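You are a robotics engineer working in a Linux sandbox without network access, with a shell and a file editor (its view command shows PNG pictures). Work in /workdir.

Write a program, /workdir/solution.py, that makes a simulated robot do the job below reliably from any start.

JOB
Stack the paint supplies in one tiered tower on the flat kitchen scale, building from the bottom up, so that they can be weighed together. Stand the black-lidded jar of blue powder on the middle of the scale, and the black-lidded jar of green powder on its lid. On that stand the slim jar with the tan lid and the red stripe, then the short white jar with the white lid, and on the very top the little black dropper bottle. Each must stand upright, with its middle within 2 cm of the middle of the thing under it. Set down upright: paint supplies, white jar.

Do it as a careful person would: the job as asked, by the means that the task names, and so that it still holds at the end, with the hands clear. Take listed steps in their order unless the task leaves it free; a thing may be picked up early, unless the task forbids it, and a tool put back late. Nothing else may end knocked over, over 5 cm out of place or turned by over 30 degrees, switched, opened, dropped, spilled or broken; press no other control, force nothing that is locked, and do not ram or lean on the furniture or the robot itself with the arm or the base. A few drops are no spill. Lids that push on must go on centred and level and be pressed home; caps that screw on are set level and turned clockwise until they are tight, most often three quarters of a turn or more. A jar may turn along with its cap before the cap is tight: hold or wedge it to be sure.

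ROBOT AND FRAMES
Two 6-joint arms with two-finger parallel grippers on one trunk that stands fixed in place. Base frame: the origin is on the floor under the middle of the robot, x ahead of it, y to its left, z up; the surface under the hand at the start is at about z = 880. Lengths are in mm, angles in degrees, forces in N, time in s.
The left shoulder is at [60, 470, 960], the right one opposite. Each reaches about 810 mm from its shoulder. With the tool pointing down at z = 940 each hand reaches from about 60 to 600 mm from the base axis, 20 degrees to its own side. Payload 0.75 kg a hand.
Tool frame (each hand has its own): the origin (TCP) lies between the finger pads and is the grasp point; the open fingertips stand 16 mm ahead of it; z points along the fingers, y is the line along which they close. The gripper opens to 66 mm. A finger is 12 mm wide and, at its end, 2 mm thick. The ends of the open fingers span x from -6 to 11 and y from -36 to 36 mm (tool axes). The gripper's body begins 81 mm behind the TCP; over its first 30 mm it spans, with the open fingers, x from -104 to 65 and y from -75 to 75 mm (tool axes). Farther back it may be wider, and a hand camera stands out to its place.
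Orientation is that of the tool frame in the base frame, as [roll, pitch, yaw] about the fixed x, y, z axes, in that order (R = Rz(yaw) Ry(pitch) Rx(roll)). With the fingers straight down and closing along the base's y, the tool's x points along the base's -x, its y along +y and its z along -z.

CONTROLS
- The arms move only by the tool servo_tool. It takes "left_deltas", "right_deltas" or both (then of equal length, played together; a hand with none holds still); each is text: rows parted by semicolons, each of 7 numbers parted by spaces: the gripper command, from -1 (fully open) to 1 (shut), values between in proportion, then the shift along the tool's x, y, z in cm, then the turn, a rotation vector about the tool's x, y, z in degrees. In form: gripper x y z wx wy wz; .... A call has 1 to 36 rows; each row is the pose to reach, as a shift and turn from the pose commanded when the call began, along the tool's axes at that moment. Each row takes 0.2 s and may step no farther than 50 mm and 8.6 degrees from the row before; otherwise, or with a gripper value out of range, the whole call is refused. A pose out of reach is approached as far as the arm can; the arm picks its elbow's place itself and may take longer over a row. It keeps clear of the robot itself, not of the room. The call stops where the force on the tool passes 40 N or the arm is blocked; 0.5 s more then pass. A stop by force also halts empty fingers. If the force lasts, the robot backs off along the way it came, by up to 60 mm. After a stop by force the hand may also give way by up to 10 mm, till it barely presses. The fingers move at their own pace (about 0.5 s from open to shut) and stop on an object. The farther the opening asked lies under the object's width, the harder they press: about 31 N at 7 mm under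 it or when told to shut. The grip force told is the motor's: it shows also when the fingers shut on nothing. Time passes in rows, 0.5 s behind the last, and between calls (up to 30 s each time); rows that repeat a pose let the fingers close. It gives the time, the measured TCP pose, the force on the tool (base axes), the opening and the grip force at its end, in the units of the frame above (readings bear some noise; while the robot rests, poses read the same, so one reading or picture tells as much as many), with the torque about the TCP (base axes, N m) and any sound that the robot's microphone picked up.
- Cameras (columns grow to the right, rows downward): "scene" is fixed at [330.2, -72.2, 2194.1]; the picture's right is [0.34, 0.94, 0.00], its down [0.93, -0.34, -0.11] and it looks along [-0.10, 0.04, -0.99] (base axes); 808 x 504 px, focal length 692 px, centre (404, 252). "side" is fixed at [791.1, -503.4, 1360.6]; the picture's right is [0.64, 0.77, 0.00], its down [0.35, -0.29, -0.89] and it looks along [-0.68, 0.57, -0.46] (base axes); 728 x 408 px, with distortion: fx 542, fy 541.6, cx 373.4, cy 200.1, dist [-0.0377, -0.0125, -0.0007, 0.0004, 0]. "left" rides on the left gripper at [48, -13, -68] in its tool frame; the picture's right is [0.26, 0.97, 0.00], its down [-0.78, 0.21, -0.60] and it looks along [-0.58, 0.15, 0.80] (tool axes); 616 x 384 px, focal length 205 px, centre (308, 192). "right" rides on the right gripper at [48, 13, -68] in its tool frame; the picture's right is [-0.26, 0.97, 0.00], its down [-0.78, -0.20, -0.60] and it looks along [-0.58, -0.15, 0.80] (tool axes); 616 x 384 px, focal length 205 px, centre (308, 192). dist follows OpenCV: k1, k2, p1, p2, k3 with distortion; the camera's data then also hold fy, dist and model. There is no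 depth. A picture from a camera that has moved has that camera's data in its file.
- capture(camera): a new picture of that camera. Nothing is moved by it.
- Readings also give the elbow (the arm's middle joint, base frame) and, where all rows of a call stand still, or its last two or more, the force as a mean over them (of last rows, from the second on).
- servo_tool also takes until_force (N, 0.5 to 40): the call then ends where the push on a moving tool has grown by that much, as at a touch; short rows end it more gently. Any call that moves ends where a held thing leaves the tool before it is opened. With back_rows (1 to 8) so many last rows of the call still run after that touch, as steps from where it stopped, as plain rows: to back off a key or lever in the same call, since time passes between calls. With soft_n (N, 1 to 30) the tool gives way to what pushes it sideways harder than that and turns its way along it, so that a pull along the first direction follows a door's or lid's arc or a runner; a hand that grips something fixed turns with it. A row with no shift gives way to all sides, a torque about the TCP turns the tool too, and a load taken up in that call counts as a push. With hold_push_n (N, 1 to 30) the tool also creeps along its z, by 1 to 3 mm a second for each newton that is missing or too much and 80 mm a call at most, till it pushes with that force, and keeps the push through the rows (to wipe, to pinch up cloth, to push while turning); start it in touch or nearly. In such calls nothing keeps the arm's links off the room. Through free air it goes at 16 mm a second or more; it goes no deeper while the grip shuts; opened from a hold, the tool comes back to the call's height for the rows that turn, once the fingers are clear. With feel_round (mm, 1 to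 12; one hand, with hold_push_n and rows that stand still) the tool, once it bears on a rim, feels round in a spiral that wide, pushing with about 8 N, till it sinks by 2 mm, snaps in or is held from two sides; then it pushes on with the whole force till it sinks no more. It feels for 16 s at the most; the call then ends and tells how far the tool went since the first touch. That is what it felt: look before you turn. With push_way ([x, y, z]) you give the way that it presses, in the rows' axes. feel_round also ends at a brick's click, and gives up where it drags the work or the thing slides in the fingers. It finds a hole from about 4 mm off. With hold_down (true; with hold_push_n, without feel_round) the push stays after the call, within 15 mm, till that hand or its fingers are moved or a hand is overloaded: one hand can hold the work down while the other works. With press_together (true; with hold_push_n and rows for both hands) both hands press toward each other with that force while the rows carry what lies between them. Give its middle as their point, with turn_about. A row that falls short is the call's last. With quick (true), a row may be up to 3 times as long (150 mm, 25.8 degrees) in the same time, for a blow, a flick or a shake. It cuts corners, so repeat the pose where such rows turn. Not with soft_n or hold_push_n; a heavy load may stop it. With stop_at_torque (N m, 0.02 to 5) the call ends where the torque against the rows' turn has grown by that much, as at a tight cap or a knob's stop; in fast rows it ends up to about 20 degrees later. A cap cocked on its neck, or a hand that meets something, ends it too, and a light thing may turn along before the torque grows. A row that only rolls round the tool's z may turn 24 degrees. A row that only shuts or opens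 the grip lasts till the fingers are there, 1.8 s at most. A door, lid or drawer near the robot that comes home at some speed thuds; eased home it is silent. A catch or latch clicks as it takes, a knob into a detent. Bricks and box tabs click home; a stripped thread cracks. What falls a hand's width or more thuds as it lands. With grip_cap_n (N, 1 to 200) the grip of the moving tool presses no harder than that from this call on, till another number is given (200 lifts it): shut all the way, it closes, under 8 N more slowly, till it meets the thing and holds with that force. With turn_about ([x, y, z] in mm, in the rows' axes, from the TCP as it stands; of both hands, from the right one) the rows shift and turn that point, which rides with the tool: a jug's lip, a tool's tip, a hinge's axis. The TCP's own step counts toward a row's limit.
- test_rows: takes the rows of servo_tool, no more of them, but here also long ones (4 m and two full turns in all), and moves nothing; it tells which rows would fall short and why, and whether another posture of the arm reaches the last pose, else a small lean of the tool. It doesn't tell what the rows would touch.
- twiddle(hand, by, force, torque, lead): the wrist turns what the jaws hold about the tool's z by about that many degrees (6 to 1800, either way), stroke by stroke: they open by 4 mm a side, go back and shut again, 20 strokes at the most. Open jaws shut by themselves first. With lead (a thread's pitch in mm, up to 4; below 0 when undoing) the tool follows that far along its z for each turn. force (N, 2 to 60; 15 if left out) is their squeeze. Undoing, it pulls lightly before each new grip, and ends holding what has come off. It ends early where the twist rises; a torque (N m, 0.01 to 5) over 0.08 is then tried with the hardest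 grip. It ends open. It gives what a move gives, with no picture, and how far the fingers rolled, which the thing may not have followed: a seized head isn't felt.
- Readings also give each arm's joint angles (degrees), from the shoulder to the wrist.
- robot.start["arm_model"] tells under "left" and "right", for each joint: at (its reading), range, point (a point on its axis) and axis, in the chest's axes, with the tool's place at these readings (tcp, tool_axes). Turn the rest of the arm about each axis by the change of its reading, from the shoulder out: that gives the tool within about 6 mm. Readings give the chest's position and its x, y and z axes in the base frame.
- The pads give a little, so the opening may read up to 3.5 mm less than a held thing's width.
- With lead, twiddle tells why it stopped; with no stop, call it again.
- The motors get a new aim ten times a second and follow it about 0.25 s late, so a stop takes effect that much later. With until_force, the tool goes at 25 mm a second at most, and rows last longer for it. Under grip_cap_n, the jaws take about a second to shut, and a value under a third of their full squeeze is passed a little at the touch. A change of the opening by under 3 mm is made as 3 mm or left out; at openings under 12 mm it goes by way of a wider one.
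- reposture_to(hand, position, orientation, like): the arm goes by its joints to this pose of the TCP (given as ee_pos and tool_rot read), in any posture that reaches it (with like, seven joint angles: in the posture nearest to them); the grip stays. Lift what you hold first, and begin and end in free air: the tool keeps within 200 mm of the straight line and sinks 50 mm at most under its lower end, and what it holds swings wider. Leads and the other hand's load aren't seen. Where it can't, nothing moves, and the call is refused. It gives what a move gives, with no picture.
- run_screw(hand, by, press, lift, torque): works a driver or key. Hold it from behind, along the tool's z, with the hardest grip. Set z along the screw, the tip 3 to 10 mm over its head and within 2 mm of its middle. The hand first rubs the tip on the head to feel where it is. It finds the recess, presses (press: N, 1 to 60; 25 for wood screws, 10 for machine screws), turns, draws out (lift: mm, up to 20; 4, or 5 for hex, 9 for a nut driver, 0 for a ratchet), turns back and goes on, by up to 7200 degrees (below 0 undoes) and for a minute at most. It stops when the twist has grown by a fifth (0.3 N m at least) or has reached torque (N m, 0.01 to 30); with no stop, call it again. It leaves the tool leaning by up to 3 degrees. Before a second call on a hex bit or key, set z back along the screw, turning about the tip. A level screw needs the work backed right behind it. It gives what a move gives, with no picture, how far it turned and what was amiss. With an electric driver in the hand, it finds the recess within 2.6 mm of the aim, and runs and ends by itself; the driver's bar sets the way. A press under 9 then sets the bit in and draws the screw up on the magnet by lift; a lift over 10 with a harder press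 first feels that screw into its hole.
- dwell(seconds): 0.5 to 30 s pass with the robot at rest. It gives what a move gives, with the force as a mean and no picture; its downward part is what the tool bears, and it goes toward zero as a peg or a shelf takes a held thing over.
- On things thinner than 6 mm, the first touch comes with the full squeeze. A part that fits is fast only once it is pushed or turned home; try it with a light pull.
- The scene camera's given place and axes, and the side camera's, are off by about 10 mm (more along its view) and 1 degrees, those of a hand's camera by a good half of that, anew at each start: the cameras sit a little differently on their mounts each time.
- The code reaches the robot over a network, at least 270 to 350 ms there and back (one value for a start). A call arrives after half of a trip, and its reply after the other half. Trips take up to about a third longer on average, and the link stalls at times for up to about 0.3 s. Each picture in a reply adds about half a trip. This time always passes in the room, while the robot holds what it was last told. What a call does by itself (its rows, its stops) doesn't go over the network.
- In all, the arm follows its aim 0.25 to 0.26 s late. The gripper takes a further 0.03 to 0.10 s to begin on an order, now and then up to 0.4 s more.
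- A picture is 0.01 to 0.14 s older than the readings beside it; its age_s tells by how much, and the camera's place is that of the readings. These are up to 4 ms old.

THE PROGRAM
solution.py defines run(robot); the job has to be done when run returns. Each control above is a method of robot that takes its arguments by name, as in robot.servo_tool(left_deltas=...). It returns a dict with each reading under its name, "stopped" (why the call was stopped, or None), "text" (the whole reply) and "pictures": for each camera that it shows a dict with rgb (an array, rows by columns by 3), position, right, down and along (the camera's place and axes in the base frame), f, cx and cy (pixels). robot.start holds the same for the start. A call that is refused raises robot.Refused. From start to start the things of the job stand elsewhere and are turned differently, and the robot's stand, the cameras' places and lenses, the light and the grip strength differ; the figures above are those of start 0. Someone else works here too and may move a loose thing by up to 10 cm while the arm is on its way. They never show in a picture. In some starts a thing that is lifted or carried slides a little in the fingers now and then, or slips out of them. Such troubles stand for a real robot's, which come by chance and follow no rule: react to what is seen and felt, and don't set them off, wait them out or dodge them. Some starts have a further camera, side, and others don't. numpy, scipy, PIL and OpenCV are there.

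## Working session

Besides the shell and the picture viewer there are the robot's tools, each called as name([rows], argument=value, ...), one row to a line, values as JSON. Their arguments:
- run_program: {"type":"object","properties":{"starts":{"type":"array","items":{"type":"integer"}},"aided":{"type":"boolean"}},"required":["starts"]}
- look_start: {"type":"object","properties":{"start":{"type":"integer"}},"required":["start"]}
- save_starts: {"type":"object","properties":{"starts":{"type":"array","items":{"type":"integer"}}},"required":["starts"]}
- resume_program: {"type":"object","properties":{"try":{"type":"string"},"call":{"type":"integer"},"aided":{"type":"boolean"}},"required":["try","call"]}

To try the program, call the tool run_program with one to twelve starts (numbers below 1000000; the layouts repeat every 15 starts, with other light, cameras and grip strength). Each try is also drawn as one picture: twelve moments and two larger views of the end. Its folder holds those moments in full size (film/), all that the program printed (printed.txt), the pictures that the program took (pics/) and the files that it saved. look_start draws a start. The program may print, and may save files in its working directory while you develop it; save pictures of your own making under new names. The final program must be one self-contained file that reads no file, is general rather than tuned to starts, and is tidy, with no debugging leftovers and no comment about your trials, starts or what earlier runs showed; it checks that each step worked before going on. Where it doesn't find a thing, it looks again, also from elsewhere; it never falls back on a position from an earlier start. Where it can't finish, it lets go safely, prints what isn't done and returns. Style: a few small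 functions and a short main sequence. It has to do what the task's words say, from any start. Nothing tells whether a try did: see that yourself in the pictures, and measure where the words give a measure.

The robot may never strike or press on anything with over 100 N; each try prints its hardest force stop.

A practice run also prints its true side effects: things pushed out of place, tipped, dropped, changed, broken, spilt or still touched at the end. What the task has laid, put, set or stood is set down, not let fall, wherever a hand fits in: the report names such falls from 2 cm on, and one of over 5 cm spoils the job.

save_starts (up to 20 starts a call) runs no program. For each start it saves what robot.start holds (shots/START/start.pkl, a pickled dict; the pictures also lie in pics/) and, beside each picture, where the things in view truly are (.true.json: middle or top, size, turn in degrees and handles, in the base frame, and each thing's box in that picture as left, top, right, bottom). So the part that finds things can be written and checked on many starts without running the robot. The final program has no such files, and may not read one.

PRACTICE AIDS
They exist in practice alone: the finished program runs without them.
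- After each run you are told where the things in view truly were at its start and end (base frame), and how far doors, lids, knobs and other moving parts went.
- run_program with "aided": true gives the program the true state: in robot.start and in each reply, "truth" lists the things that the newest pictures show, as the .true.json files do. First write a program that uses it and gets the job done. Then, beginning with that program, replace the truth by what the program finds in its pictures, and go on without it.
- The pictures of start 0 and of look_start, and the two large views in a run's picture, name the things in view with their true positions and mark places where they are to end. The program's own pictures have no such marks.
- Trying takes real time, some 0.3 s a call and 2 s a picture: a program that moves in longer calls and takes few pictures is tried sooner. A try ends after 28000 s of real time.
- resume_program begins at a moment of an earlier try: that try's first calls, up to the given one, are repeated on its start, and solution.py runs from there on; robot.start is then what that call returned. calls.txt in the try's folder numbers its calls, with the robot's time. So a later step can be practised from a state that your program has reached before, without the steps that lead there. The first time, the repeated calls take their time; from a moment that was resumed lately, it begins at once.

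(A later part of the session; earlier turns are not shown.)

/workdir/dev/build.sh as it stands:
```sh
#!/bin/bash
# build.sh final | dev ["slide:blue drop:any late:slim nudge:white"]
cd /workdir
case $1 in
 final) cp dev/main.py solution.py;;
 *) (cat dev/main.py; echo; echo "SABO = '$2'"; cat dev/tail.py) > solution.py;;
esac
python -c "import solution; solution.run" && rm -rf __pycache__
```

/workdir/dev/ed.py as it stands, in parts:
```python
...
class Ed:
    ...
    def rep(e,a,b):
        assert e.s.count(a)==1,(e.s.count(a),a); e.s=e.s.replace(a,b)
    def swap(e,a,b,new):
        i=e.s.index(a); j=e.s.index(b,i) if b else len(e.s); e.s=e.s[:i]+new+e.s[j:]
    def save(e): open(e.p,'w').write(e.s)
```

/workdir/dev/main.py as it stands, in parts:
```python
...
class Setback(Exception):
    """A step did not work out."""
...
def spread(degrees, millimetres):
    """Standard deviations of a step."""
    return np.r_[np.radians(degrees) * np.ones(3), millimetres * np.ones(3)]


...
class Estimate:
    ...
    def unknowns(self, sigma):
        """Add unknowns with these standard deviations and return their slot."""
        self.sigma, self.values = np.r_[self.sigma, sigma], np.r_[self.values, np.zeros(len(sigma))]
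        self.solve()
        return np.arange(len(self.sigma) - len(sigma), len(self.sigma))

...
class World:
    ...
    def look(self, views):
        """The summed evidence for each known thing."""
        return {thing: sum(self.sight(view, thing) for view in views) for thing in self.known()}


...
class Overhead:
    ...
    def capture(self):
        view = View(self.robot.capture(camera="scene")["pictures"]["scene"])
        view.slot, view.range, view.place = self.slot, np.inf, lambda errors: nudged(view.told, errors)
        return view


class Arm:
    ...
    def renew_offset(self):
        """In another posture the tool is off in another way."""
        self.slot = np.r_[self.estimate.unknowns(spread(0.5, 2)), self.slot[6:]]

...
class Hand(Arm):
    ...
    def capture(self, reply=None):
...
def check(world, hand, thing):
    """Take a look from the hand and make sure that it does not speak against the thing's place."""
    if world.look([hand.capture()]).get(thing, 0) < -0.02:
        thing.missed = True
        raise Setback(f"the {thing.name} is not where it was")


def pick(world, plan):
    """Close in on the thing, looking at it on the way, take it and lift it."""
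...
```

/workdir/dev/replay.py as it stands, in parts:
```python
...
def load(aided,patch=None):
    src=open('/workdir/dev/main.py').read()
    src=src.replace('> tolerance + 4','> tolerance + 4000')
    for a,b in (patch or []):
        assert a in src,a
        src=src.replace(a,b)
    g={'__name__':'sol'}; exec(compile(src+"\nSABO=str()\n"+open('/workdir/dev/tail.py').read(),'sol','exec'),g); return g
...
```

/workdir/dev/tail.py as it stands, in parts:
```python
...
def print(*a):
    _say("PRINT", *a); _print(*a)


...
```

```bash
cd /workdir; sed -n 420,730p dev/main.py
```

```text
        self.robot, self.side, self.estimate, self.squeeze = robot, side, estimate, -1
        model, chest = robot.start["arm_model"][side], np.array(robot.start["chest position"])
        self.zero, self.axes = np.radians(model["at"])[self.JOINTS], np.array(model["axis"])[self.JOINTS]
        self.pivots, self.limits = np.array(model["point"])[self.JOINTS] + chest, np.radians(model["range"])[self.JOINTS]
        self.home = rigid(Rotation.from_matrix(np.transpose(model["tool_axes"])).as_matrix(), model["tcp"] + chest)
        self.shoulder, self.limits[2, 0] = self.pivots[1], np.radians(18)  # The elbow is never quite straightened.
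        # The unknowns are the tool's offset, each joint's offset, and how far three joints sag.
        self.slot = estimate.unknowns(np.r_[spread(0.5, 2), np.radians([0.7, 1, 1.2, 2.5, 2, 2.5, 0.7, 0.7, 0.7])])
        self.note(robot.start)
        self.aim, self.lead = self.joints, np.zeros(6)

    def forward(self, joints):
        """The tool's pose at these joint angles, and its step per radian of each."""
        pose, axes, pivots = np.eye(4), [], []
        turns = Rotation.from_rotvec(self.axes * (joints - self.zero)[:, None]).as_matrix()
        for axis, pivot, turn in zip(self.axes, self.pivots, turns):
            axes.append(pose[:3, :3] @ axis)
            pivots.append(carry(pose, pivot))
            pose = pose @ rigid(turn, pivot - turn @ pivot)
        pose = pose @ self.home
        return pose, np.c_[axes, np.cross(axes, pose[:3, 3] - pivots)].T

    def inverse(self, target, start):
        """Joint angles for a pose; a nearly straight wrist is not rolled far for little gain."""
        joints, weight, damping = start, np.repeat([150, 1], 3), np.diag([1, 1, 1, 100, 1, 1])
        for _ in range(30):
            pose, slope = self.forward(joints)
            slope, miss = weight[:, None] * slope, weight * difference(target, pose)
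            step = np.linalg.solve(slope.T @ slope + damping, slope.T @ miss + damping @ (start - joints))
            joints = joints + step / max(1, abs(step).max() / 0.3)
            if abs(step).max() < 1e-3:
                break
        return joints

    def note(self, reply):
        turn = Rotation.from_euler("xyz", reply[f"{self.side}_tool_rot"], degrees=True).as_matrix()
        self.joints = self.inverse(rigid(turn, reply[f"{self.side}_ee_pos"]),
                                   np.radians(reply[f"{self.side}_joint angles"])[self.JOINTS])
        self.opening = reply[f"{self.side}_opening"]

    def errors(self):
        return self.estimate.values[self.slot]

    def bent(self, errors, joints):
        """The true angles of joints that read like this."""
        lever = self.forward(joints)[1][5] / 300
        return joints + errors[6:12] + lever * np.r_[0, errors[12:14], 0, errors[14], 0]

    def tool(self, errors, joints):
        return self.forward(self.bent(errors, joints))[0] @ nudged(np.eye(4), errors[:6])

    def angles(self):
        return self.bent(self.errors(), self.joints)

    def pose(self):
        """The tool's true pose."""
        return self.tool(self.errors(), self.joints)

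    def bearing(self, point):
        return np.arctan2(point[1] - self.shoulder[1], point[0] - self.shoulder[0])

    def joints_for(self, target, start=None):
        """True joint angles for a pose: next to the given ones, or else with the wrist little rolled."""
        if start is None:
            facing = self.bearing(target[:3, 3]) * self.axes[0, 2]
            start = self.joints_for(target, np.r_[facing, np.radians([0, 100, 0, 60, 0])])
        return self.inverse(target @ inv(nudged(np.eye(4), self.errors()[:6])), start)

    def slack(self, joints):
        """How far each joint is from its limits."""
        return np.minimum(joints - self.limits[:, 0], self.limits[:, 1] - joints)

    def twist(self, joints):
        """A cost for a rolled forearm; infinite near a joint's limit."""
        return 2 * joints[3] ** 2 if self.slack(joints).min() > 0.15 else np.inf

    def lead_for(self, joints, sense):
        """How far the aim must lie from joints that move in this sense; the shoulder's share grows with its load."""
        lever = -self.forward(joints)[1][5, 1]
        return self.FRICTION * sense + np.eye(6)[1] * np.radians(lever * (0.0014 * sense[1] - 0.0033))

    def drive(self, path):
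        """Follow a path of joint changes."""
        senses = np.clip(np.diff(path, axis=0, prepend=0) / np.radians(0.04), -1, 1)
        leads = np.array([self.lead_for(self.joints + change, sense) for change, sense in zip(path, senses)])
        aims = self.aim + path + leads - self.lead
        origin = inv(self.forward(self.aim)[0])
        steps = [difference(origin @ self.forward(aim)[0], np.eye(4)) for aim in aims]
        rows = [np.r_[self.squeeze, step[3:] / 10, np.degrees(step[:3])] for step in steps]
        text = ";".join(" ".join(f"{value:.4f}" for value in row) for row in rows)
        reply = self.robot.servo_tool(**{f"{self.side}_deltas": text})
        self.note(reply)
        self.aim, self.lead = aims[-1], leads[-1]
        if reply["stopped"] or "out of reach" in reply["text"]:
            self.aim, self.lead = self.joints, np.zeros(6)
            raise Setback(f"the {self.side} hand's move ended early: {reply['stopped'] or 'out of reach'}")

    def renew_offset(self):
        """In another posture the tool is off in another way."""
        self.slot = np.r_[self.estimate.unknowns(spread(0.5, 2)), self.slot[6:]]

    def swing(self, joints):
        """Go straight to these true joint angles, easing in and out."""
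        change = joints - self.angles()
        self.renew_offset()
        count = min(int(np.degrees(abs(change).max()) / 3) + 6, 36)
        self.drive(np.outer(np.sin(np.arange(1, count + 1) / count * np.pi / 2) ** 2, change))

    def glide(self, target, pace=15):
        """Go in a straight line, by about pace mm a row, as far as the joints allow."""
        pose, path = self.pose(), [self.angles()]
        step = difference(target, pose)
        count = min(int(max(norm(step[3:]) / pace, np.degrees(norm(step[:3])) / 3)) + 1, 36)
        for share in np.arange(1, count + 1) / count:
            joints = self.joints_for(nudged(pose, share * step), path[-1])
            if abs(joints - path[-1]).max() > 0.3 or (self.slack(joints) < np.minimum(self.slack(path[0]), 0.05)).any():
                break
            path.append(joints)
        if len(path) > 1:
            self.drive(np.array(path[1:]) - path[0])

    def grip(self, squeeze):
        self.squeeze = squeeze
        self.drive(np.zeros((3, 6)))

    def rest(self, turn=0):
        """A pose over the arm's own base, from which its camera overlooks the table."""
        return self.forward(np.r_[np.radians(48 + turn), self.DRAWN_IN])[0]

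    def reset(self):
        """Go to rest by an absolute command, after which the aim is known exactly."""
        pose = self.rest()
        self.renew_offset()
        self.note(self.robot.reposture_to(
            hand=self.side, position=pose[:3, 3].tolist(), like=[48, -58, 0, 128, 0, 74, 0],
            orientation=Rotation.from_matrix(pose[:3, :3]).as_euler("xyz", degrees=True).tolist()))
        self.aim = self.inverse(pose, self.joints)
        self.lead = self.aim - self.joints


class Hand(Arm):
    """An arm with its camera and what it holds."""

    def __init__(self, robot, side, estimate):
        super().__init__(robot, side, estimate)
        self.load = self.held = self.marks = self.origin = None
        view = View(robot.start["pictures"][side])
        self.told_mount = inv(view.told) @ self.forward(self.joints)[0]
        self.mount = fit(view, view.free, lambda pose: finger_outline(view, self.opening, pose), self.told_mount,
                         np.diag(spread(0.35, 6) ** 2))[0]

    def capture(self, reply=None):
        view = View((reply or self.robot.capture(camera=self.side))["pictures"][self.side])
        joints = self.joints = self.inverse(view.told @ self.told_mount, self.joints)
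        view.slot, view.range, view.place = self.slot, 650, lambda errors: self.tool(errors, joints) @ inv(self.mount)
        cover_fingers(view, self.opening, self.mount)
        if self.load:
            self.check_hold(view)
            cover_thing(view, view.free, self.load.shape, self.mount @ self.held)
        return view

    def reach(self, target, tolerance, pace):
        """Glide to the pose that target() gives and correct the rest, with a look at the load after each move."""
        for _ in range(4):
            self.glide(target(), pace)
            if self.load:
                self.capture()
            miss = difference(target(), self.pose())
            if norm(miss[3:]) < tolerance and np.degrees(norm(miss[:3])) < 1.5 * tolerance:
                return
        if norm(miss[3:]) > tolerance + 4:
            raise Setback(f"the {self.side} hand did not get to its place")

    def take(self, thing, pose, height):
        """Shut the fingers on a thing, which centres it at this height, and note how it looks between them."""
        self.grip(1)
        view = self.capture()
        self.load, self.held, self.origin = thing, inv(self.pose()) @ pose, pose[:3, 3]
        self.held[1, 3] -= carry(self.held, UP * height)[1]
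        self.marks = marks(view, thing.shape, self.mount @ self.held) if self.holds() else None
        self.check_hold(view)

    def holds(self):
        return self.load is not None and self.opening > self.load.shape.radius

    def check_hold(self, view):
        """Make sure that the load is still between the fingers, and follow it if it slides."""
        def all_edges(pose):
            return [np.concatenate(both) for both in zip(self.marks(pose), silhouette(view, self.load.shape, pose))]

        if not self.holds():
            raise Setback(f"the {self.load.name} is not in the hand")
        if not self.marks:
            return
        down = -self.pose()[2, :3] * self.load.shape.height
        for outline, slide, doubt, needed in ((self.marks, 0, 4, 0.35), (all_edges, 0.15, 9, 0.25)):
            expected, slope = linearise(lambda v: self.mount @ nudged(np.eye(4), v) @ self.held, np.r_[0, 0, 0, slide * down])
            covariance = slope @ np.diag(spread([0.5, 5, 0.5], np.array([doubt, 0.3, doubt])) ** 2) @ slope.T
            pose, _, support = fit(view, view.free, outline, expected, covariance)
            if support > needed:
                self.held = inv(self.mount) @ pose
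                return
        self.marks, self.held = None, shifted(self.held, down / 2)  # It may hang that low.
        raise Setback(f"the {self.load.name} has slid far in the hand")

    def foot(self):
        return (self.pose() @ self.held)[:3, 3]


# ---------------------------------------------------------------- planning

def block(x, y, z):
    """Points that fill a box."""
    return np.array(list(product(*(np.linspace(a, b, int(abs(b - a) / 14) + 2) for a, b in (x, y, z)))))


def gripper(side):
    """Points on the open gripper, its camera and the wrist, in the tool's axes."""
    finger = np.vstack([block((-3, 8), (33, 36), (4, 16)), block((-13, 13), (34, 46), (-16, -6)),
                        block((-22, 22), (38, 60), (-70, -30))])
    half = np.vstack([finger, block((-25, 25), (0, 75), (-111, -81)), block((-30, 30), (0, 35), (-230, -125)),
                      block((-104, -35), (0, 25), (-115, -70))])
    camera = block((30, 65), (-15, 40), (-111, -81)) * [1, -1 if side == "left" else 1, 1]
    return np.vstack([half, half * [1, -1, 1], camera])


GRIPPER = {side: gripper(side) for side in ("left", "right")}
Plan = namedtuple("Plan", "cost hand thing grasp spot", defaults=(np.inf, None, None, None, None))


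def grasps(hand, shape, pose):
    """Poses of the tool in a thing's axes, each with how far it is from the handiest one."""
    ahead = -UP if lying(pose) else (pose[:3, 3] - hand.shoulder) * [1, 1, 0]
    heading = np.arctan2(*(ahead @ pose[:3, :3])[1::-1])
    short = max(21 - shape.radius, 0) * lying(pose)
    for (rank, height), tilt, turn in product(enumerate(shape.grips), range(15, 65, 5), range(-60, 61, 10)):
        tool = rigid(Rotation.from_euler("y", 90 + tilt, degrees=True).as_matrix(), (-short, 0, height))
        cost = 1.5 * rank + abs(turn) / 20 + ((tilt - (25 if lying(pose) else 48)) / 20) ** 2
        yield cost, upright((0, 0, 0), heading + np.radians(turn)) @ tool


def hovering(tool, up):
    """The tool's pose above a grasp and a little back from it."""
    return shifted(tool, up * (UP - 0.55 * tool[:3, 2] * [1, 1, 0]))


def lifted(tool, level):
    """The tool's pose straight above a grasp, with a thing from this level clear of those on the table."""
    return shifted(tool, max(TABLE + 110 - level, 25) * UP)


def holding(hand, held, spot, back=0, up=0):
    """The tool's pose that stands a thing, held like this, on a spot or back from it and above it."""
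    tool = inv(held)
    facing = upright((-back, 0, up), np.arctan2(tool[0, 1], tool[1, 1]))
    return upright(spot, hand.bearing(spot)) @ facing @ tool


def beside(hand, held, spot, origin):
    """Where a held thing leaves the view of the spot free, on the side that it comes from."""
    turn = np.copysign(125 / norm(spot - hand.shoulder), hand.bearing(origin) - hand.bearing(spot))
    aside = carry(upright(hand.shoulder, turn), spot - hand.shoulder)
    return holding(hand, held, aside, 80, 35 + max(0, TABLE + 90 - spot[2]))


def between(poses):
    return [nudged(a, t * difference(b, a)) for a, b in zip(poses, poses[1:]) for t in (0, 0.3, 0.6)] + poses[-1:]


def posture(hand, pose):
    """How far the arm is stretched at this pose, and its wrist and elbow."""
    wrist = pose[:3, 3] - 200 * pose[:3, 2]
    stretch = norm(wrist - hand.shoulder)
    along = (wrist - hand.shoulder) / stretch
    across = UP - along * along[2]
    return stretch, wrist, (wrist + hand.shoulder) / 2 + across / norm(across) * np.sqrt(max(303 ** 2 - stretch ** 2 / 4, 0))


def crowding(world, hand, poses, thing=None, held=None):
    """A cost for coming near the table or any thing but this one, which may be held; infinite for touching."""
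    body = GRIPPER[hand.side]
    if thing and held is not None:
        body = np.vstack([body] + [carry(held, part.points[::5]) for part in thing.shape.parts])
    points = np.vstack([carry(pose, body) for pose in poses])
    forearm = np.vstack([np.linspace(*posture(hand, pose)[1:], 12) for pose in poses])
    gaps = [points[:, 2].min() - TABLE]
    for other in world.known():
        if other is not thing:
            inward = inv(world.pose(other))
            gaps.append(min(distance(other.shape, carry(inward, points)).min(),
                            distance(other.shape, carry(inward, forearm)).min() - 35))
    return sum(np.inf if gap < 3 else (12 / gap) ** 2 for gap in gaps)


def strain(hand, poses):
    """A cost for an arm that is nearly stretched out; infinite out of reach or too near the shoulder."""
    cost = 0
    for pose in poses:
        stretch, wrist, _ = posture(hand, pose)
        if not 130 < stretch < 592 or (wrist - hand.shoulder)[:2] @ (pose[:3, 3] - hand.shoulder)[:2] < 6000:
            return np.inf
        cost = max(cost, (max(stretch - 560, 0) / 15) ** 2)
    return cost


def route(world, hand, start, goal, thing=None, held=None):
    """The cost and the stops of the best way between joint angles: direct, or with the arm drawn in."""
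    def cost(stops):
        path = np.vstack([np.linspace(a, b, int(abs(b - a).max() / 0.04) + 2) for a, b in zip([start] + stops, stops)])
        return len(stops) - 1 + 3 * crowding(world, hand, [hand.forward(joints)[0] for joints in path], thing, held)
```

```bash
cd /workdir; sed -n 730,1030p dev/main.py
```

```text
    first, second = (np.r_[joints[0], hand.DRAWN_IN] for joints in (start, goal))
    ways = [first, second, goal], [first, goal], [second, goal], [goal]
    return min(zip(map(cost, ways), ways), key=lambda way: way[0])


def delivery(world, hand, thing, held, spot, origin):
    """The cost of standing a thing, held like this, on the spot."""
    coming = [beside(hand, held, spot, origin), holding(hand, held, spot, up=22)]
    leaving = [holding(hand, held, spot), holding(hand, held, spot, 80, 25)]
    cost = strain(hand, coming + leaving)
    if cost < np.inf:
        cost += max(crowding(world, hand, between(coming), thing, held), crowding(world, hand, between(leaving), thing))
    return cost


def choose(world, hands, thing, pose, spot):
    """The hand and the grasp that get the thing from this pose to the spot with most room to spare."""
    best, foot, deliveries = Plan(), pose[:3, 3], {}
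    options = [Plan(cost + norm(foot - hand.shoulder) / 80, hand, thing, grasp, spot)
               for hand in hands for cost, grasp in grasps(hand, thing.shape, pose)]
    for plan in sorted(options, key=lambda option: option.cost):
        hand, taking = plan.hand, [hovering(pose @ plan.grasp, up) for up in (130, 50, 0)]
        cost = plan.cost + strain(hand, taking)
        if cost < best.cost:
            kind = hand, *plan.grasp[2, 2:].round(3)
            if kind not in deliveries:
                deliveries[kind] = delivery(world, hand, thing, inv(plan.grasp), spot, foot)
            cost += deliveries[kind]
        if cost < best.cost:
            cost += crowding(world, hand, between(taking), thing)
        if cost < best.cost:
            high, held = hand.joints_for(taking[0]), inv(plan.grasp)
            cost += max(hand.twist(high), hand.twist(hand.joints_for(taking[-1])))
        if cost < best.cost:
            cost += route(world, hand, hand.joints_for(hand.rest()), high)[0]
            cost += route(world, hand, hand.joints_for(lifted(taking[-1], foot[2])),
                          hand.joints_for(beside(hand, held, spot, foot)), thing, held)[0]
        if cost < best.cost:
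            best = plan._replace(cost=cost)
    return best


def free_spots(world, near):
    """Places with room round them, the nearest first, within the ground that the things first stood on."""
    spots = np.array([spot for spot in product(range(200, 651, 35), range(-595, 596, 35), [TABLE])
                      if cv2.pointPolygonTest(world.ground, spot[:2], True) > -15])
    for thing in world.known():
        pose = inv(world.pose(thing))
        spots = spots[distance(thing.shape, carry(pose, spots + 10 * UP)) > (45 if thing is world.scale else 70)]
    return sorted(spots, key=lambda spot: norm(spot - near))


def plan_move(world, hands, thing, goal):
    """A move that takes the thing to the goal, or else to a place from where a second move will."""
    pose = world.pose(thing)
    best = choose(world, hands, thing, pose, goal)
    for spot in free_spots(world, (150, 0, TABLE))[:16]:
        if best.cost > 24:
            first = choose(world, hands, thing, pose, spot)
            if first.cost < best.cost:
                cost = first.cost + choose(world, hands, thing, upright(spot), goal).cost
                best = first._replace(cost=cost) if cost < best.cost else best
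    return best


def plan_clearing(world, hands, thing, goal):
    """A move that takes the loose supply nearest to the thing or its goal out of the way."""
    def gap(point):
        return min(norm((point - place)[:2]) for place in (world.pose(thing)[:3, 3], goal))

    loose = [other for other in world.known() if other not in world.tower() + [thing] and not world.loaded(other)]
    for other in sorted(loose, key=lambda other: gap(world.top(other))):
        spots = [spot for spot in free_spots(world, world.top(other)) if gap(spot) > gap(world.top(other)) + 50]
        plan = min((choose(world, hands, other, world.pose(other), spot) for spot in spots[:6]),
                   key=lambda plan: plan.cost, default=Plan())
        if plan.hand and gap(world.top(other)) < 170:
            return plan
    raise Impasse(f"no hand can get the {thing.name} to its place")


# ---------------------------------------------------------------- finding things

def stances(shape, fallen):
    """Ways in which a shape may rest at the origin, 30 degrees apart where its turn shows."""
    turns = [upright((0, 0, 0), turn) for turn in np.arange(12) * np.pi / 6]
    if shape is SCALE:
        return [] if fallen else turns[:6]
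    on_side = rigid(Rotation.from_euler("y", 90, degrees=True).as_matrix(), (-shape.height / 2, 0, shape.radius))
    return [turn @ on_side for turn in turns] if fallen else turns[:1]


def scan(world, view, thing, fallen):
    """Poses worth trying: the few at which the thing's outline lies best on the view's edges, and the tower's top."""
    camera, free, shape, found = world.camera(view), world.unhidden(view, thing), thing.shape, []
    axes = np.kron(np.eye(2), camera[:3, :3])
    covariance = axes.T @ np.diag(spread([0, 0, 6], np.array([20, 20, 0])) ** 2) @ axes
    wide = 225 if shape is SCALE else 600  # Both hands have to reach the scale.
    for spot, stance in product(product(range(200, 651, 75), range(-wide, wide + 1, 75), [TABLE]), stances(shape, fallen)):
        pose = inv(camera) @ shifted(stance, spot)
        if view.shows(free, shape, pose):
            found.append(coarse_fit(view, free, lambda p: silhouette(view, shape, p), pose, covariance, 3000))
    poses = []
    for pose, _ in sorted(found, key=lambda match: -match[1]):
        if len(poses) < 5 and all(norm((camera @ pose - other)[:3, 3]) > 12 for other in poses):
            poses.append(camera @ pose)
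    poses = [raised(world, camera, pose) for pose in poses]
    if world.scale.guess is not None and not fallen:
        poses.append(upright(world.top(world.tower()[-1])))
    return poses


def raised(world, camera, pose):
    """A pose on the table, moved along the line of sight onto the scale if that is in its way."""
    ray = (camera - pose)[:3, 3]
    higher = shifted(pose, ray * SCALE.height / ray[2])
    if world.scale.guess is not None and distance(SCALE, carry(inv(world.pose(world.scale)), (*higher[:2, 3], TABLE))) <= 0:
        return higher
    return pose


def tint(world, view, thing):
    """How much more the thing's own colour shows within its outline than the opposite one."""
    outside = np.ones_like(view.free)
    cover_thing(view, outside, thing.shape, inv(world.camera(view)) @ world.pose(thing))
    pixels = view.smooth[world.unhidden(view, thing) > outside]
    return np.percentile(np.log((pixels + 10) / (np.median(view.rgb, (0, 1)) + 10)) @ thing.tint, [2, 98]).sum()


def adopt(world, views, source, thing, pose):
    """Take the thing to be where one view suggests, and return the evidence of all views for that."""
    world.put(thing, pose, 40)
    evidence = {source: world.sight(source, thing, search=0)}
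    if evidence[source] <= 0:
        return -1
    evidence.update({view: world.sight(view, thing) for view in views if view is not source})
    colours = [tint(world, view, thing) for view in views if evidence[view] > 0]
    return sum(evidence.values()) - (thing.tint.any() and np.mean(colours) < 0.05)


def find(world, views, thing):
    """Search the views for a thing, standing or fallen, and keep the place that they agree on best."""
    before, trials = dict(vars(world.estimate)), [(0.35, None, None)]
    for fallen, source in product((False, True), views[:3]):
        if max(trial[0] for trial in trials) > 0.55:
            break
        for pose in scan(world, source, thing, fallen):
            world.estimate.sightings = dict(before["sightings"])
            trials.append((adopt(world, views, source, thing, pose), source, pose))
            vars(world.estimate).update(before)
            thing.guess = None
    _, source, pose = max(trials, key=lambda trial: trial[0])
    if source:
        adopt(world, views, source, thing, pose)


def survey(world, overhead, hands, earlier):
    """Make sure of where every thing stands, looking from other angles as long as one is missing."""
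    for turn in (-22, 20, -45, 0):
        views = [camera.capture() for camera in (overhead, *hands)] + earlier
        while gone := [thing for thing, evidence in world.look(views).items()
                       if (evidence < 0 or thing.missed) and not world.loaded(thing)]:
            for thing in gone:
                thing.guess = None
        for thing in world.things:
            if thing.guess is None:
                find(world, views, thing)
        if len(world.known()) == len(world.things):
            break
        earlier = views[1:]
        for hand in hands:
            travel(world, hand, hand.rest(turn))
    if world.ground is None and world.known():
        world.ground = cv2.convexHull(np.float32([world.pose(thing)[:2, 3] for thing in world.known()]))


# ---------------------------------------------------------------- the steps

def travel(world, hand, target):
    for joints in route(world, hand, hand.angles(), hand.joints_for(target), hand.load, hand.held)[1]:
        hand.swing(joints)


def check(world, hand, thing):
    """Take a look from the hand and make sure that it does not speak against the thing's place."""
    if world.look([hand.capture()]).get(thing, 0) < -0.02:
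        thing.missed = True
        raise Setback(f"the {thing.name} is not where it was")


def pick(world, plan):
    """Close in on the thing, looking at it on the way, take it and lift it."""
    hand, thing = plan.hand, plan.thing
    travel(world, hand, hovering(world.pose(thing) @ plan.grasp, 130))
    for up, tolerance in ((75, 5), (40, 2.5), (18, 1.5), (0, 1.5)):
        check(world, hand, thing)
        hand.reach(lambda: hovering(world.pose(thing) @ plan.grasp, up), tolerance, pace=5 + up / 7)
    pose, thing.guess = world.pose(thing), None
    hand.take(thing, pose, plan.grasp[2, 3])
    hand.glide(lifted(hand.pose(), pose[2, 3]), pace=10)
    hand.capture()


def lower(hand, level):
    """Lower the load in small steps until it sinks no more; off the expected level, that has to last."""
    stalls = 0
    for _ in range(100):
        height = hand.foot()[2]
        hand.glide(shifted(hand.pose(), -2.5 * UP), pace=1.3)
        stalls = stalls + 1 if height - hand.foot()[2] < 1 else 0
        if stalls > min(abs(hand.foot()[2] - level) / 3, 2):
            return
    raise Setback(f"the {hand.load.name} found nothing to stand on")


def set_down(world, hand, level):
    """Lower the load until it stands, let go of it and draw back."""
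    lower(hand, level)
    hand.capture()
    thing, place = hand.load, hand.foot()
    hand.grip(-1)
    hand.load = None
    world.put(thing, upright((*place[:2], level)), 3)
    hand.glide(holding(hand, hand.held, place, 80, 25), pace=8)
    world.look([hand.capture()])
    travel(world, hand, hand.rest())


def deliver(world, hand, spot, under=None):
    """Stand the load on a spot, which may be the top of a thing that is then looked at on the way."""
    travel(world, hand, beside(hand, hand.held, spot, hand.foot()))
    for up, tolerance in ((22, 4), (6, 2)):
        check(world, hand, under)
        spot = world.top(under) if under else spot
        hand.reach(lambda: holding(hand, hand.held, spot, up=up), tolerance, pace=4 + up / 2)
    set_down(world, hand, spot[2])


def stack(world, hands, thing, under):
    """Make the next move towards standing the thing on the other."""
    for needed in (thing, under):
        if needed.guess is None:
            raise Impasse(f"the {needed.name} is nowhere to be seen")
    goal = world.top(under)
    plan = Plan() if world.loaded(thing) else plan_move(world, hands, thing, goal)
    plan = plan if plan.hand else plan_clearing(world, hands, thing, goal)
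    pick(world, plan)
    deliver(world, plan.hand, plan.spot, under if plan.spot is goal else None)


def withdraw(world, hand, attempt):
    """Stand any load on a free place, in the last attempt wherever it is, and go to rest with open fingers."""
    if not hand.holds():
        hand.load = None
    if hand.load and attempt == 3:
        set_down(world, hand, TABLE)
    elif hand.load:
        hand.glide(lifted(hovering(hand.pose(), 30), hand.foot()[2] + 30), pace=10)
        spots = sorted(free_spots(world, hand.origin)[:12],
                       key=lambda spot: delivery(world, hand, hand.load, hand.held, spot, hand.foot()))
        deliver(world, hand, spots[attempt])
    elif hand.pose()[2, 3] < hand.rest()[2, 3] - 40 or norm(hand.pose()[:3, 3] - hand.shoulder) > 400:
        hand.glide(shifted(hand.pose(), 20 * UP - 80 * hand.pose()[:3, 2]), pace=10)
    travel(world, hand, hand.rest())
    hand.grip(-1)
    hand.reset()


def recover(world, hands, robot):
    """Withdraw both hands, trying again if that too meets with a setback."""
    for hand in hands:
        for attempt in range(4):
            try:
                withdraw(world, hand, attempt)
                break
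            except (Setback, robot.Refused) as setback:
                print(setback)


def run(robot):
    world = World()
    overhead = Overhead(robot, world.estimate)
    hands = [Hand(robot, side, world.estimate) for side in ("left", "right")]
    earlier = [hand.capture(robot.start) for hand in hands]
    for hand in hands:
        hand.reset()
    patience = 12
    while patience > 0:
        try:
            survey(world, overhead, hands, earlier)
            earlier, tower, patience = [], world.tower(), patience - 0.5
            if len(tower) == len(world.things):
                break
            stack(world, hands, world.supplies[len(tower) - 1], tower[-1])
        except (Setback, robot.Refused) as setback:
            print(setback)
            patience -= 5 if isinstance(setback, Impasse) else 1
            recover(world, hands, robot)
    missing = [thing.name for thing in world.supplies if thing not in world.tower()]
    print("Not stacked: " + ", ".join(missing) if missing else "The tower is complete.")
```

```bash
cd /workdir; cat dev/tail.py; cat dev/ed.py; cat dev/findtest.py; ls runs | tr '\n' ' '
```

```text
# ================================================================ development wrapper
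import pickle as _pickle, sys as _sys, traceback as _tb
_LOG = []; _TRUTH = {}; _TXT = []
_NAMES = {"kitchen scale": "kitchen scale", "blue powder jar": "powder paint jar", "green powder jar": "powder paint jar",
          "slim jar": "pigment jar", "white jar": "glitter jar", "dropper bottle": "scent dropper"}
np.set_printoptions(precision=1, suppress=True, linewidth=200)


def _IDX():
    return _LOG[-1][2].get("_i", len(_LOG) - 1) if isinstance(_LOG[-1][2], dict) else len(_LOG) - 1


def _say(*a):
    _TXT.append(f"[{_IDX()}] " + " ".join(str(x) for x in a))


class _Rec:
    def __init__(s, robot):
        s.robot, s.start, s.Refused = robot, robot.start, robot.Refused
        _LOG.append(("start", {}, dict(robot.start)))

    def __getattr__(s, name):
        def call(**kw):
            try:
                r = getattr(s.robot, name)(**kw)
            except s.Refused as e:
                _LOG.append((name, kw, str(e))); _say("REFUSED", name, e); raise
            r = dict(r)
            if r.get("pictures"):
                r["pictures"] = {k: dict(v, rgb=np.asarray(v["rgb"], np.uint8)) for k, v in r["pictures"].items()}
            _LOG.append((name, kw, r))
            if r.get("truth") and r.get("pictures"):
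                _TRUTH["now"] = r["truth"]
            if r.get("stopped"):
                _say("stopped", r["stopped"][:70])
            return r
        return call


def _true(thing, near):
    c = [t for t in _TRUTH.get("now", []) if t["name"] == _NAMES[thing.name]]
    if not c:
        return None
    if near is None:
        t = max(c, key=lambda t: t["centre"][1] * (1 if "blue" in thing.name else -1) - 100 * (t["foot_top_z"][0] - 880))
    else:
        t = min(c, key=lambda t: norm(np.r_[t["centre"][:2], t["foot_top_z"][0]] - near))
    return t


def _err(thing, p):
    t = _true(thing, p)
    return "" if t is None else f"err {p - np.r_[t['centre'][:2], t['foot_top_z'][0]]} tilt {t['tilt']}"


_fit, _sight, _add, _hold, _pick, _glide, _grip, _run, _find, _adopt = fit, World.sight, Estimate.add, Hand.check_hold, pick, Hand.glide, Hand.grip, run, find, adopt
_QUIET = []


def adopt(world, views, source, thing, pose):
    r = _adopt(world, views, source, thing, pose); _QUIET.append((round(float(r), 2), views.index(source), "L" * int(lying(pose)), pose[:3, 3].round().astype(int).tolist())); return r


def find(world, views, thing):
    _QUIET.append((-9,)); _find(world, views, thing); best = sorted(_QUIET[:-1] if thing.guess is not None else _QUIET, reverse=True)[:3]; n = len(_QUIET); _QUIET.clear()
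    _say("FIND", thing.name, "NOT" if thing.guess is None else _err(thing, world.pose(thing)[:3, 3]), n, best)


_LAST = {}; _OUT = {}


def fit(view, *a):
    r = _fit(view, *a); _LAST.update(support=r[2], pose=r[0], expected=a[2])
    px = view.project(a[1](r[0])[0]); (_OUT.setdefault(view.index, []) if not _QUIET else []).append((px, sample(a[0], px) > .99, r[2])); return r


def _add2(self, *a):
    r = _add(self, *a); _LAST["misfit"] = r; return r


def _sight2(self, view, thing, search=2):
    _LAST.clear(); r = _sight(self, view, thing, search)
    if _LAST and not _QUIET:
        _say(f"  sight {view.label} {thing.name[:7]} {'NEG' if r < 0 else 'ok'} s={_LAST['support']:.2f} chi={_LAST.get('misfit', -1):.1f} d={norm(_LAST['pose'][:3, 3]):.0f}",
             "miss", difference(_LAST['pose'], _LAST['expected'])[3:], _err(thing, self.pose(thing)[:3, 3]))
    return r


_view_init = View.__init__


def _view2(self, picture):
    _view_init(self, picture); self.label = _LOG[-1][1].get("camera", "start"); self.index = _IDX()


View.__init__ = _view2


def _hold2(self, view):
    _LAST.clear(); thing = self.load
    try:
        _hold(self, view)
    finally:
        p = self.pose() @ self.held
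        _say(f"  hold {thing.name[:7]} open={self.opening} s={_LAST.get('support', -1):.2f} foot", p[:3, 3], "in", self.held[:3, 3], "lean", np.degrees(p[:2, 2]), _err(thing, p[:3, 3]))


def pick(world, p):
    g = p.grasp; T = world.pose(p.thing) @ g; t = world.tower()
    _say("PLAN", p.thing.name, p.hand.side, "cost %.1f height %.0f tilt %.0f" % (p.cost, g[2, 3], -np.degrees(np.arcsin(g[2, 2]))), "q", np.degrees(p.hand.joints_for(T)), "spot", p.spot, "" if p.spot[2] > 881 else "RELAY", "LYING" * int(lying(p.thing.guess)),
         "offs", np.array([world.offset(a, b) for a, b in zip(t[1:], t)]))
    _pick(world, p)


def _glide2(self, target, *a, **k):
    before = difference(target, self.pose()); r = _glide(self, target, *a, **k); m = difference(target, self.pose())
    R = upright((0, 0, 0), np.arctan2(-target[0, 1], target[1, 1]))[:3, :3]
    _say("  glide", before[3:] @ R, "left", m[3:] @ R, np.degrees(m[:3]) @ R, "q", np.degrees(self.joints)[3:], "F", _LOG[-1][2].get(self.side + "_wrist_force"))
    return r


def _grip2(self, squeeze):
    _grip(self, squeeze); _say("  grip", squeeze, self.opening)


_swing = Hand.swing


def _swing2(self, target):
    _swing(self, target); m = difference(self.forward(target)[0], self.forward(self.angles())[0]); _say("  swing left", m[3:], np.degrees(m[:3]), "q", np.degrees(self.joints))


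Hand.swing = _swing2
World.sight, Estimate.add, Hand.check_hold, Hand.glide, Hand.grip = _sight2, _add2, _hold2, _glide2, _grip2
_print = print


def print(*a):
    _say("PRINT", *a); _print(*a)


_take, _deliver, _reach = Hand.take, deliver, Hand.reach
_S = {}


def _due(kind, thing):
    k = (kind, thing.name.split()[0])
    if k in _S.get("todo", []):
        _S["todo"].remove(k); return True


def _take2(self, thing, pose, height):
    _take(self, thing, pose, height); rng = _S.get("rng")
    if _due("slide", thing):
        room = thing.shape.height - height
        d, a = rng.uniform(.35, .6) * room, rng.uniform(-10, 6); _say("SABO slide", thing.name, round(d, 1), round(a, 1))
        self.grip(-1); T = shifted(self.pose(), d * UP) @ rigid(Rotation.from_euler("y", a, degrees=True).as_matrix())
        self.glide(T, 5); self.glide(T, 5); self.grip(1)


def deliver(world, hand, spot, under=None):
    rng = _S.get("rng")
    if _due("drop", hand.load):
        a = rng.uniform(-25, 25); b = rng.uniform(-25, 25); _say("SABO drop", hand.load.name, round(a), round(b))
        hand.glide(shifted(hand.pose(), -50 * UP) @ rigid(Rotation.from_euler("yz", [a, b], degrees=True).as_matrix())); hand.grip(-1); hand.glide(shifted(hand.pose(), 50 * UP)); hand.grip(1)
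    if _due("late", hand.load):
        _say("SABO late drop", hand.load.name); a, b = hand.angles(), hand.joints_for(beside(hand, hand.held, spot, hand.foot()))
        hand.swing(a + rng.uniform(.3, 1) * (b - a)); hand.grip(-1); hand.grip(1)
    _deliver(world, hand, spot, under)


def _pick3(world, p):
    if _due("nudge", p.thing):
        a, r = _S["rng"].uniform(0, 6.28), _S["rng"].uniform(15, 70); _say("SABO nudge", p.thing.name, round(r))
        world.put(p.thing, shifted(world.pose(p.thing), r * np.array([np.cos(a), np.sin(a), 0])), 2)
    _pick2(world, p)


Hand.take, _pick2, pick = _take2, pick, _pick3


def run(robot, save=True):
    rec = _Rec(robot)
    _S["rng"] = rng = np.random.default_rng(int(abs(np.asarray(robot.start["pictures"]["scene"]["rgb"], float).sum())))
    _S["todo"] = [(k, n if n != "any" else str(rng.choice(["blue", "green", "slim", "white", "dropper"]))) for k, n in (s.split(":") for s in SABO.split())]
    try:
        _run(rec)
        rec.capture(camera="scene")
    except Exception:
        _say(_tb.format_exc()); _print(_tb.format_exc()[-600:])
    if save:
        _pickle.dump(_LOG, open("log.pkl", "wb")); _pickle.dump(_OUT, open("out.pkl", "wb")); open("trace.txt", "w").write("\n".join(_TXT))
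"""tiny editing helpers for dev/main.py"""
P='/workdir/dev/main.py'
class Ed:
    def __init__(e,p=P): e.p=p; e.s=open(p).read()
    def rep(e,a,b):
        assert e.s.count(a)==1,(e.s.count(a),a); e.s=e.s.replace(a,b)
    def swap(e,a,b,new):
        i=e.s.index(a); j=e.s.index(b,i) if b else len(e.s); e.s=e.s[:i]+new+e.s[j:]
    def save(e): open(e.p,'w').write(e.s)
"""first survey on logged pictures; prints candidates against the truth"""
import os,sys,pickle,json,time,re,numpy as np; sys.path.insert(0,'/workdir/dev')
import replay as RP
from numpy.linalg import norm
def first(run):
    L=pickle.load(open(run+'/log.pkl','rb'))
    if isinstance(L[0],dict): return L[0],{c:L[i] for i,c in ((1,'scene'),(2,'left'),(3,'right'))}
    caps={}
    for n,kw,r in L:
        if n=='capture': caps.setdefault(kw['camera'],r)
    return L[0][2],caps
class R:
    def __init__(s,start,caps): s.start=start; s.caps=caps
    def capture(s,camera): return s.caps[camera]
def setup(run,patch=None):
    src=open('/workdir/dev/main.py').read()
    for a,b in patch or []: assert a in src,a; src=src.replace(a,b)
    g={'__name__':'sol'}; exec(compile(src,'sol','exec'),g)
    start,caps=first(run); robot=R(start,caps); w=g['World'](); o=g['Overhead'](robot,w.estimate); hands=[g['Hand'](robot,s,w.estimate) for s in ('left','right')]
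    g['EARLY']=[h.capture(start) for h in hands]
    for h in hands: h.joints=np.r_[np.radians(48),h.DRAWN_IN]; h.renew_offset()
    T=caps['scene'].get('truth') or json.load(open('/workdir/shots/%s/pics/000_scene.true.json'%re.search(r'start(\d+)',run).group(1)))
    return g,w,o,hands,T
NAMES={"kitchen scale":"kitchen scale","blue powder jar":"powder paint jar","green powder jar":"powder paint jar","slim jar":"pigment jar","white jar":"glitter jar","dropper bottle":"scent dropper"}
def true(T,thing):
    c=[t for t in T if t['name']==NAMES[thing.name]]
    return np.array(max(c,key=lambda t:t['centre'][1]*(1 if 'blue' in thing.name else -1))['centre'][:2]) if c else np.zeros(2)
if __name__=='__main__':
  for run in sys.argv[1:]:
    g,w,o,hands,T=setup(run); A=g['adopt']; Tn=g['tint']; S=g['World'].sight; rec=[]; cur={}
    def tint(*a): r=Tn(*a); cur.setdefault('t',[]).append(r); return r
    def sight(*a,**k): r=S(*a,**k); cur.setdefault('s',[]).append(r); return r
    def adopt(world,views,source,thing,pose):
        cur.clear(); r=A(world,views,source,thing,pose); rec.append((thing,r,norm(world.pose(thing)[:2,3]-true(T,thing)),views.index(source),pose[2,2]<.5,list(cur.get('s',[])),list(cur.get('t',[])),world.pose(thing)[:2,3])); return r
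    g['adopt']=adopt; g['tint']=tint; g['World'].sight=sight
    t0=time.time(); g['survey'](w,o,hands,g['EARLY'][:int(os.environ.get('EARLY',2))]); print('==',run[5:],'%.0fs'%(time.time()-t0))
    f=lambda v:' '.join('%.2f'%x for x in v)
    for th in w.things:
        rs=[r for r in rec if r[0] is th]; good=max([r for r in rs if r[2]<45],key=lambda r:r[1],default=None); bad=max([r for r in rs if r[2]>=45],key=lambda r:r[1],default=None)
        d=lambda r:'none' if r is None else f'{r[1]:5.2f} v{r[3]}{"L" if r[4] else ""} [{f(r[5])}] t[{f(r[6])}]'
        e='LOST' if th.guess is None else '%.0f'%norm(w.pose(th)[:2,3]-true(T,th))
        print(f'  {th.name[:5]} err {e:4} n{len(rs):2} true {d(good):48} | false {d(bad) if bad and bad[1]>-.6 else ""}',bad[7].round() if bad and bad[1]>.1 else '',flush=True)
002_start0 003_start0 003_start5 004_start3 005_start14 006_start0 006_start1 006_start10 006_start11 006_start2 006_start3 006_start4 006_start5 006_start6 006_start7 006_start8 006_start9 007_start0 008_start0 009_start0 009_start14 010_start0 010_start14 011_start1 011_start2 012_start1 012_start14 012_start2 012_start3 012_start7 012_start9 013_start3 014_start14 014_start7 015_start20 015_start21 015_start22 015_start23 015_start24 015_start25 015_start26 015_start27 016_start4 016_start5 016_start6 017_start10 017_start11 017_start12 017_start13 017_start8 
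```

```bash
cd /workdir; export OMP_NUM_THREADS=1 OPENBLAS_NUM_THREADS=1; cp dev/main.py dev/main_v4.py; python - <<'E'
import sys; sys.path.insert(0,'dev')
from ed import Ed
e=Ed()
e.rep("""        keep = np.ones(part.samples, bool)
""","""        keep, margin = np.ones(part.samples, bool), 0 if part.dark else 0.7
""")
e.rep("True) < -0.7 for p","True) < -margin for p")
e.rep('''    def renew_offset(self):
        """In another posture the tool is off in another way."""
        self.slot = np.r_[self.estimate.unknowns(spread(0.5, 2)), self.slot[6:]]''','''    def renew_offset(self, doubt=1):
        """In another posture the tool is off in another way."""
        self.slot = np.r_[self.estimate.unknowns(doubt * spread(0.5, 2)), self.slot[6:]]''')
e.swap('def check(world, hand, thing):','def pick(','''def check(world, hand, thing):
    """Make sure that a look from the hand does not speak against the thing's place; if so, first doubt the hand's."""
    for _ in range(2):
        if world.look([hand.capture()]).get(thing, 0) > -0.02:
            return
        hand.renew_offset(doubt=3)
    thing.missed = True
    raise Setback(f"the {thing.name} is not where it was")


''')
e.save()
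E
dev/build.sh dev
cat > dev/diffs.py <<'E'
import sys,pickle,numpy as np,cv2
tiles=[]
for a in sys.argv[1:]:
    run,k=a.split(',')
    L=pickle.load(open('runs/'+run+'/log.pkl','rb'))
    S=[(i,r['pictures']['scene']['rgb']) for i,(n,kw,r) in enumerate(L) if n=='capture' and kw['camera']=='scene']
    print(run,[i for i,_ in S])
    a0=S[0][1].astype(np.float32); b=dict(S)[int(k)].astype(np.float32) if int(k) in dict(S) else S[int(k)][1].astype(np.float32)
    d=np.abs(cv2.GaussianBlur(b-a0,(0,0),1)).max(2); print(np.percentile(d,[50,75,90]).round(1),(b.mean()/a0.mean()).round(3))
    tiles.append(np.hstack([b[60:460,130:680],np.dstack([np.clip(d*8,0,255)]*3)[60:460,130:680]]))
cv2.imwrite('dev/m1.png',np.vstack(tiles)[:,:,::-1].astype(np.uint8))
E
python dev/diffs.py 017_start10,171 017_start13,32
```

```text
017_start10 [3, 34, 69, 101, 139, 171, 176, 181, 221, 233, 238, 247]
[2.1 2.9 3.7] 0.985
017_start13 [3, 32, 71, 108, 140, 172, 207, 242, 256, 265]
[2.1 3.  3.9] 0.987
```

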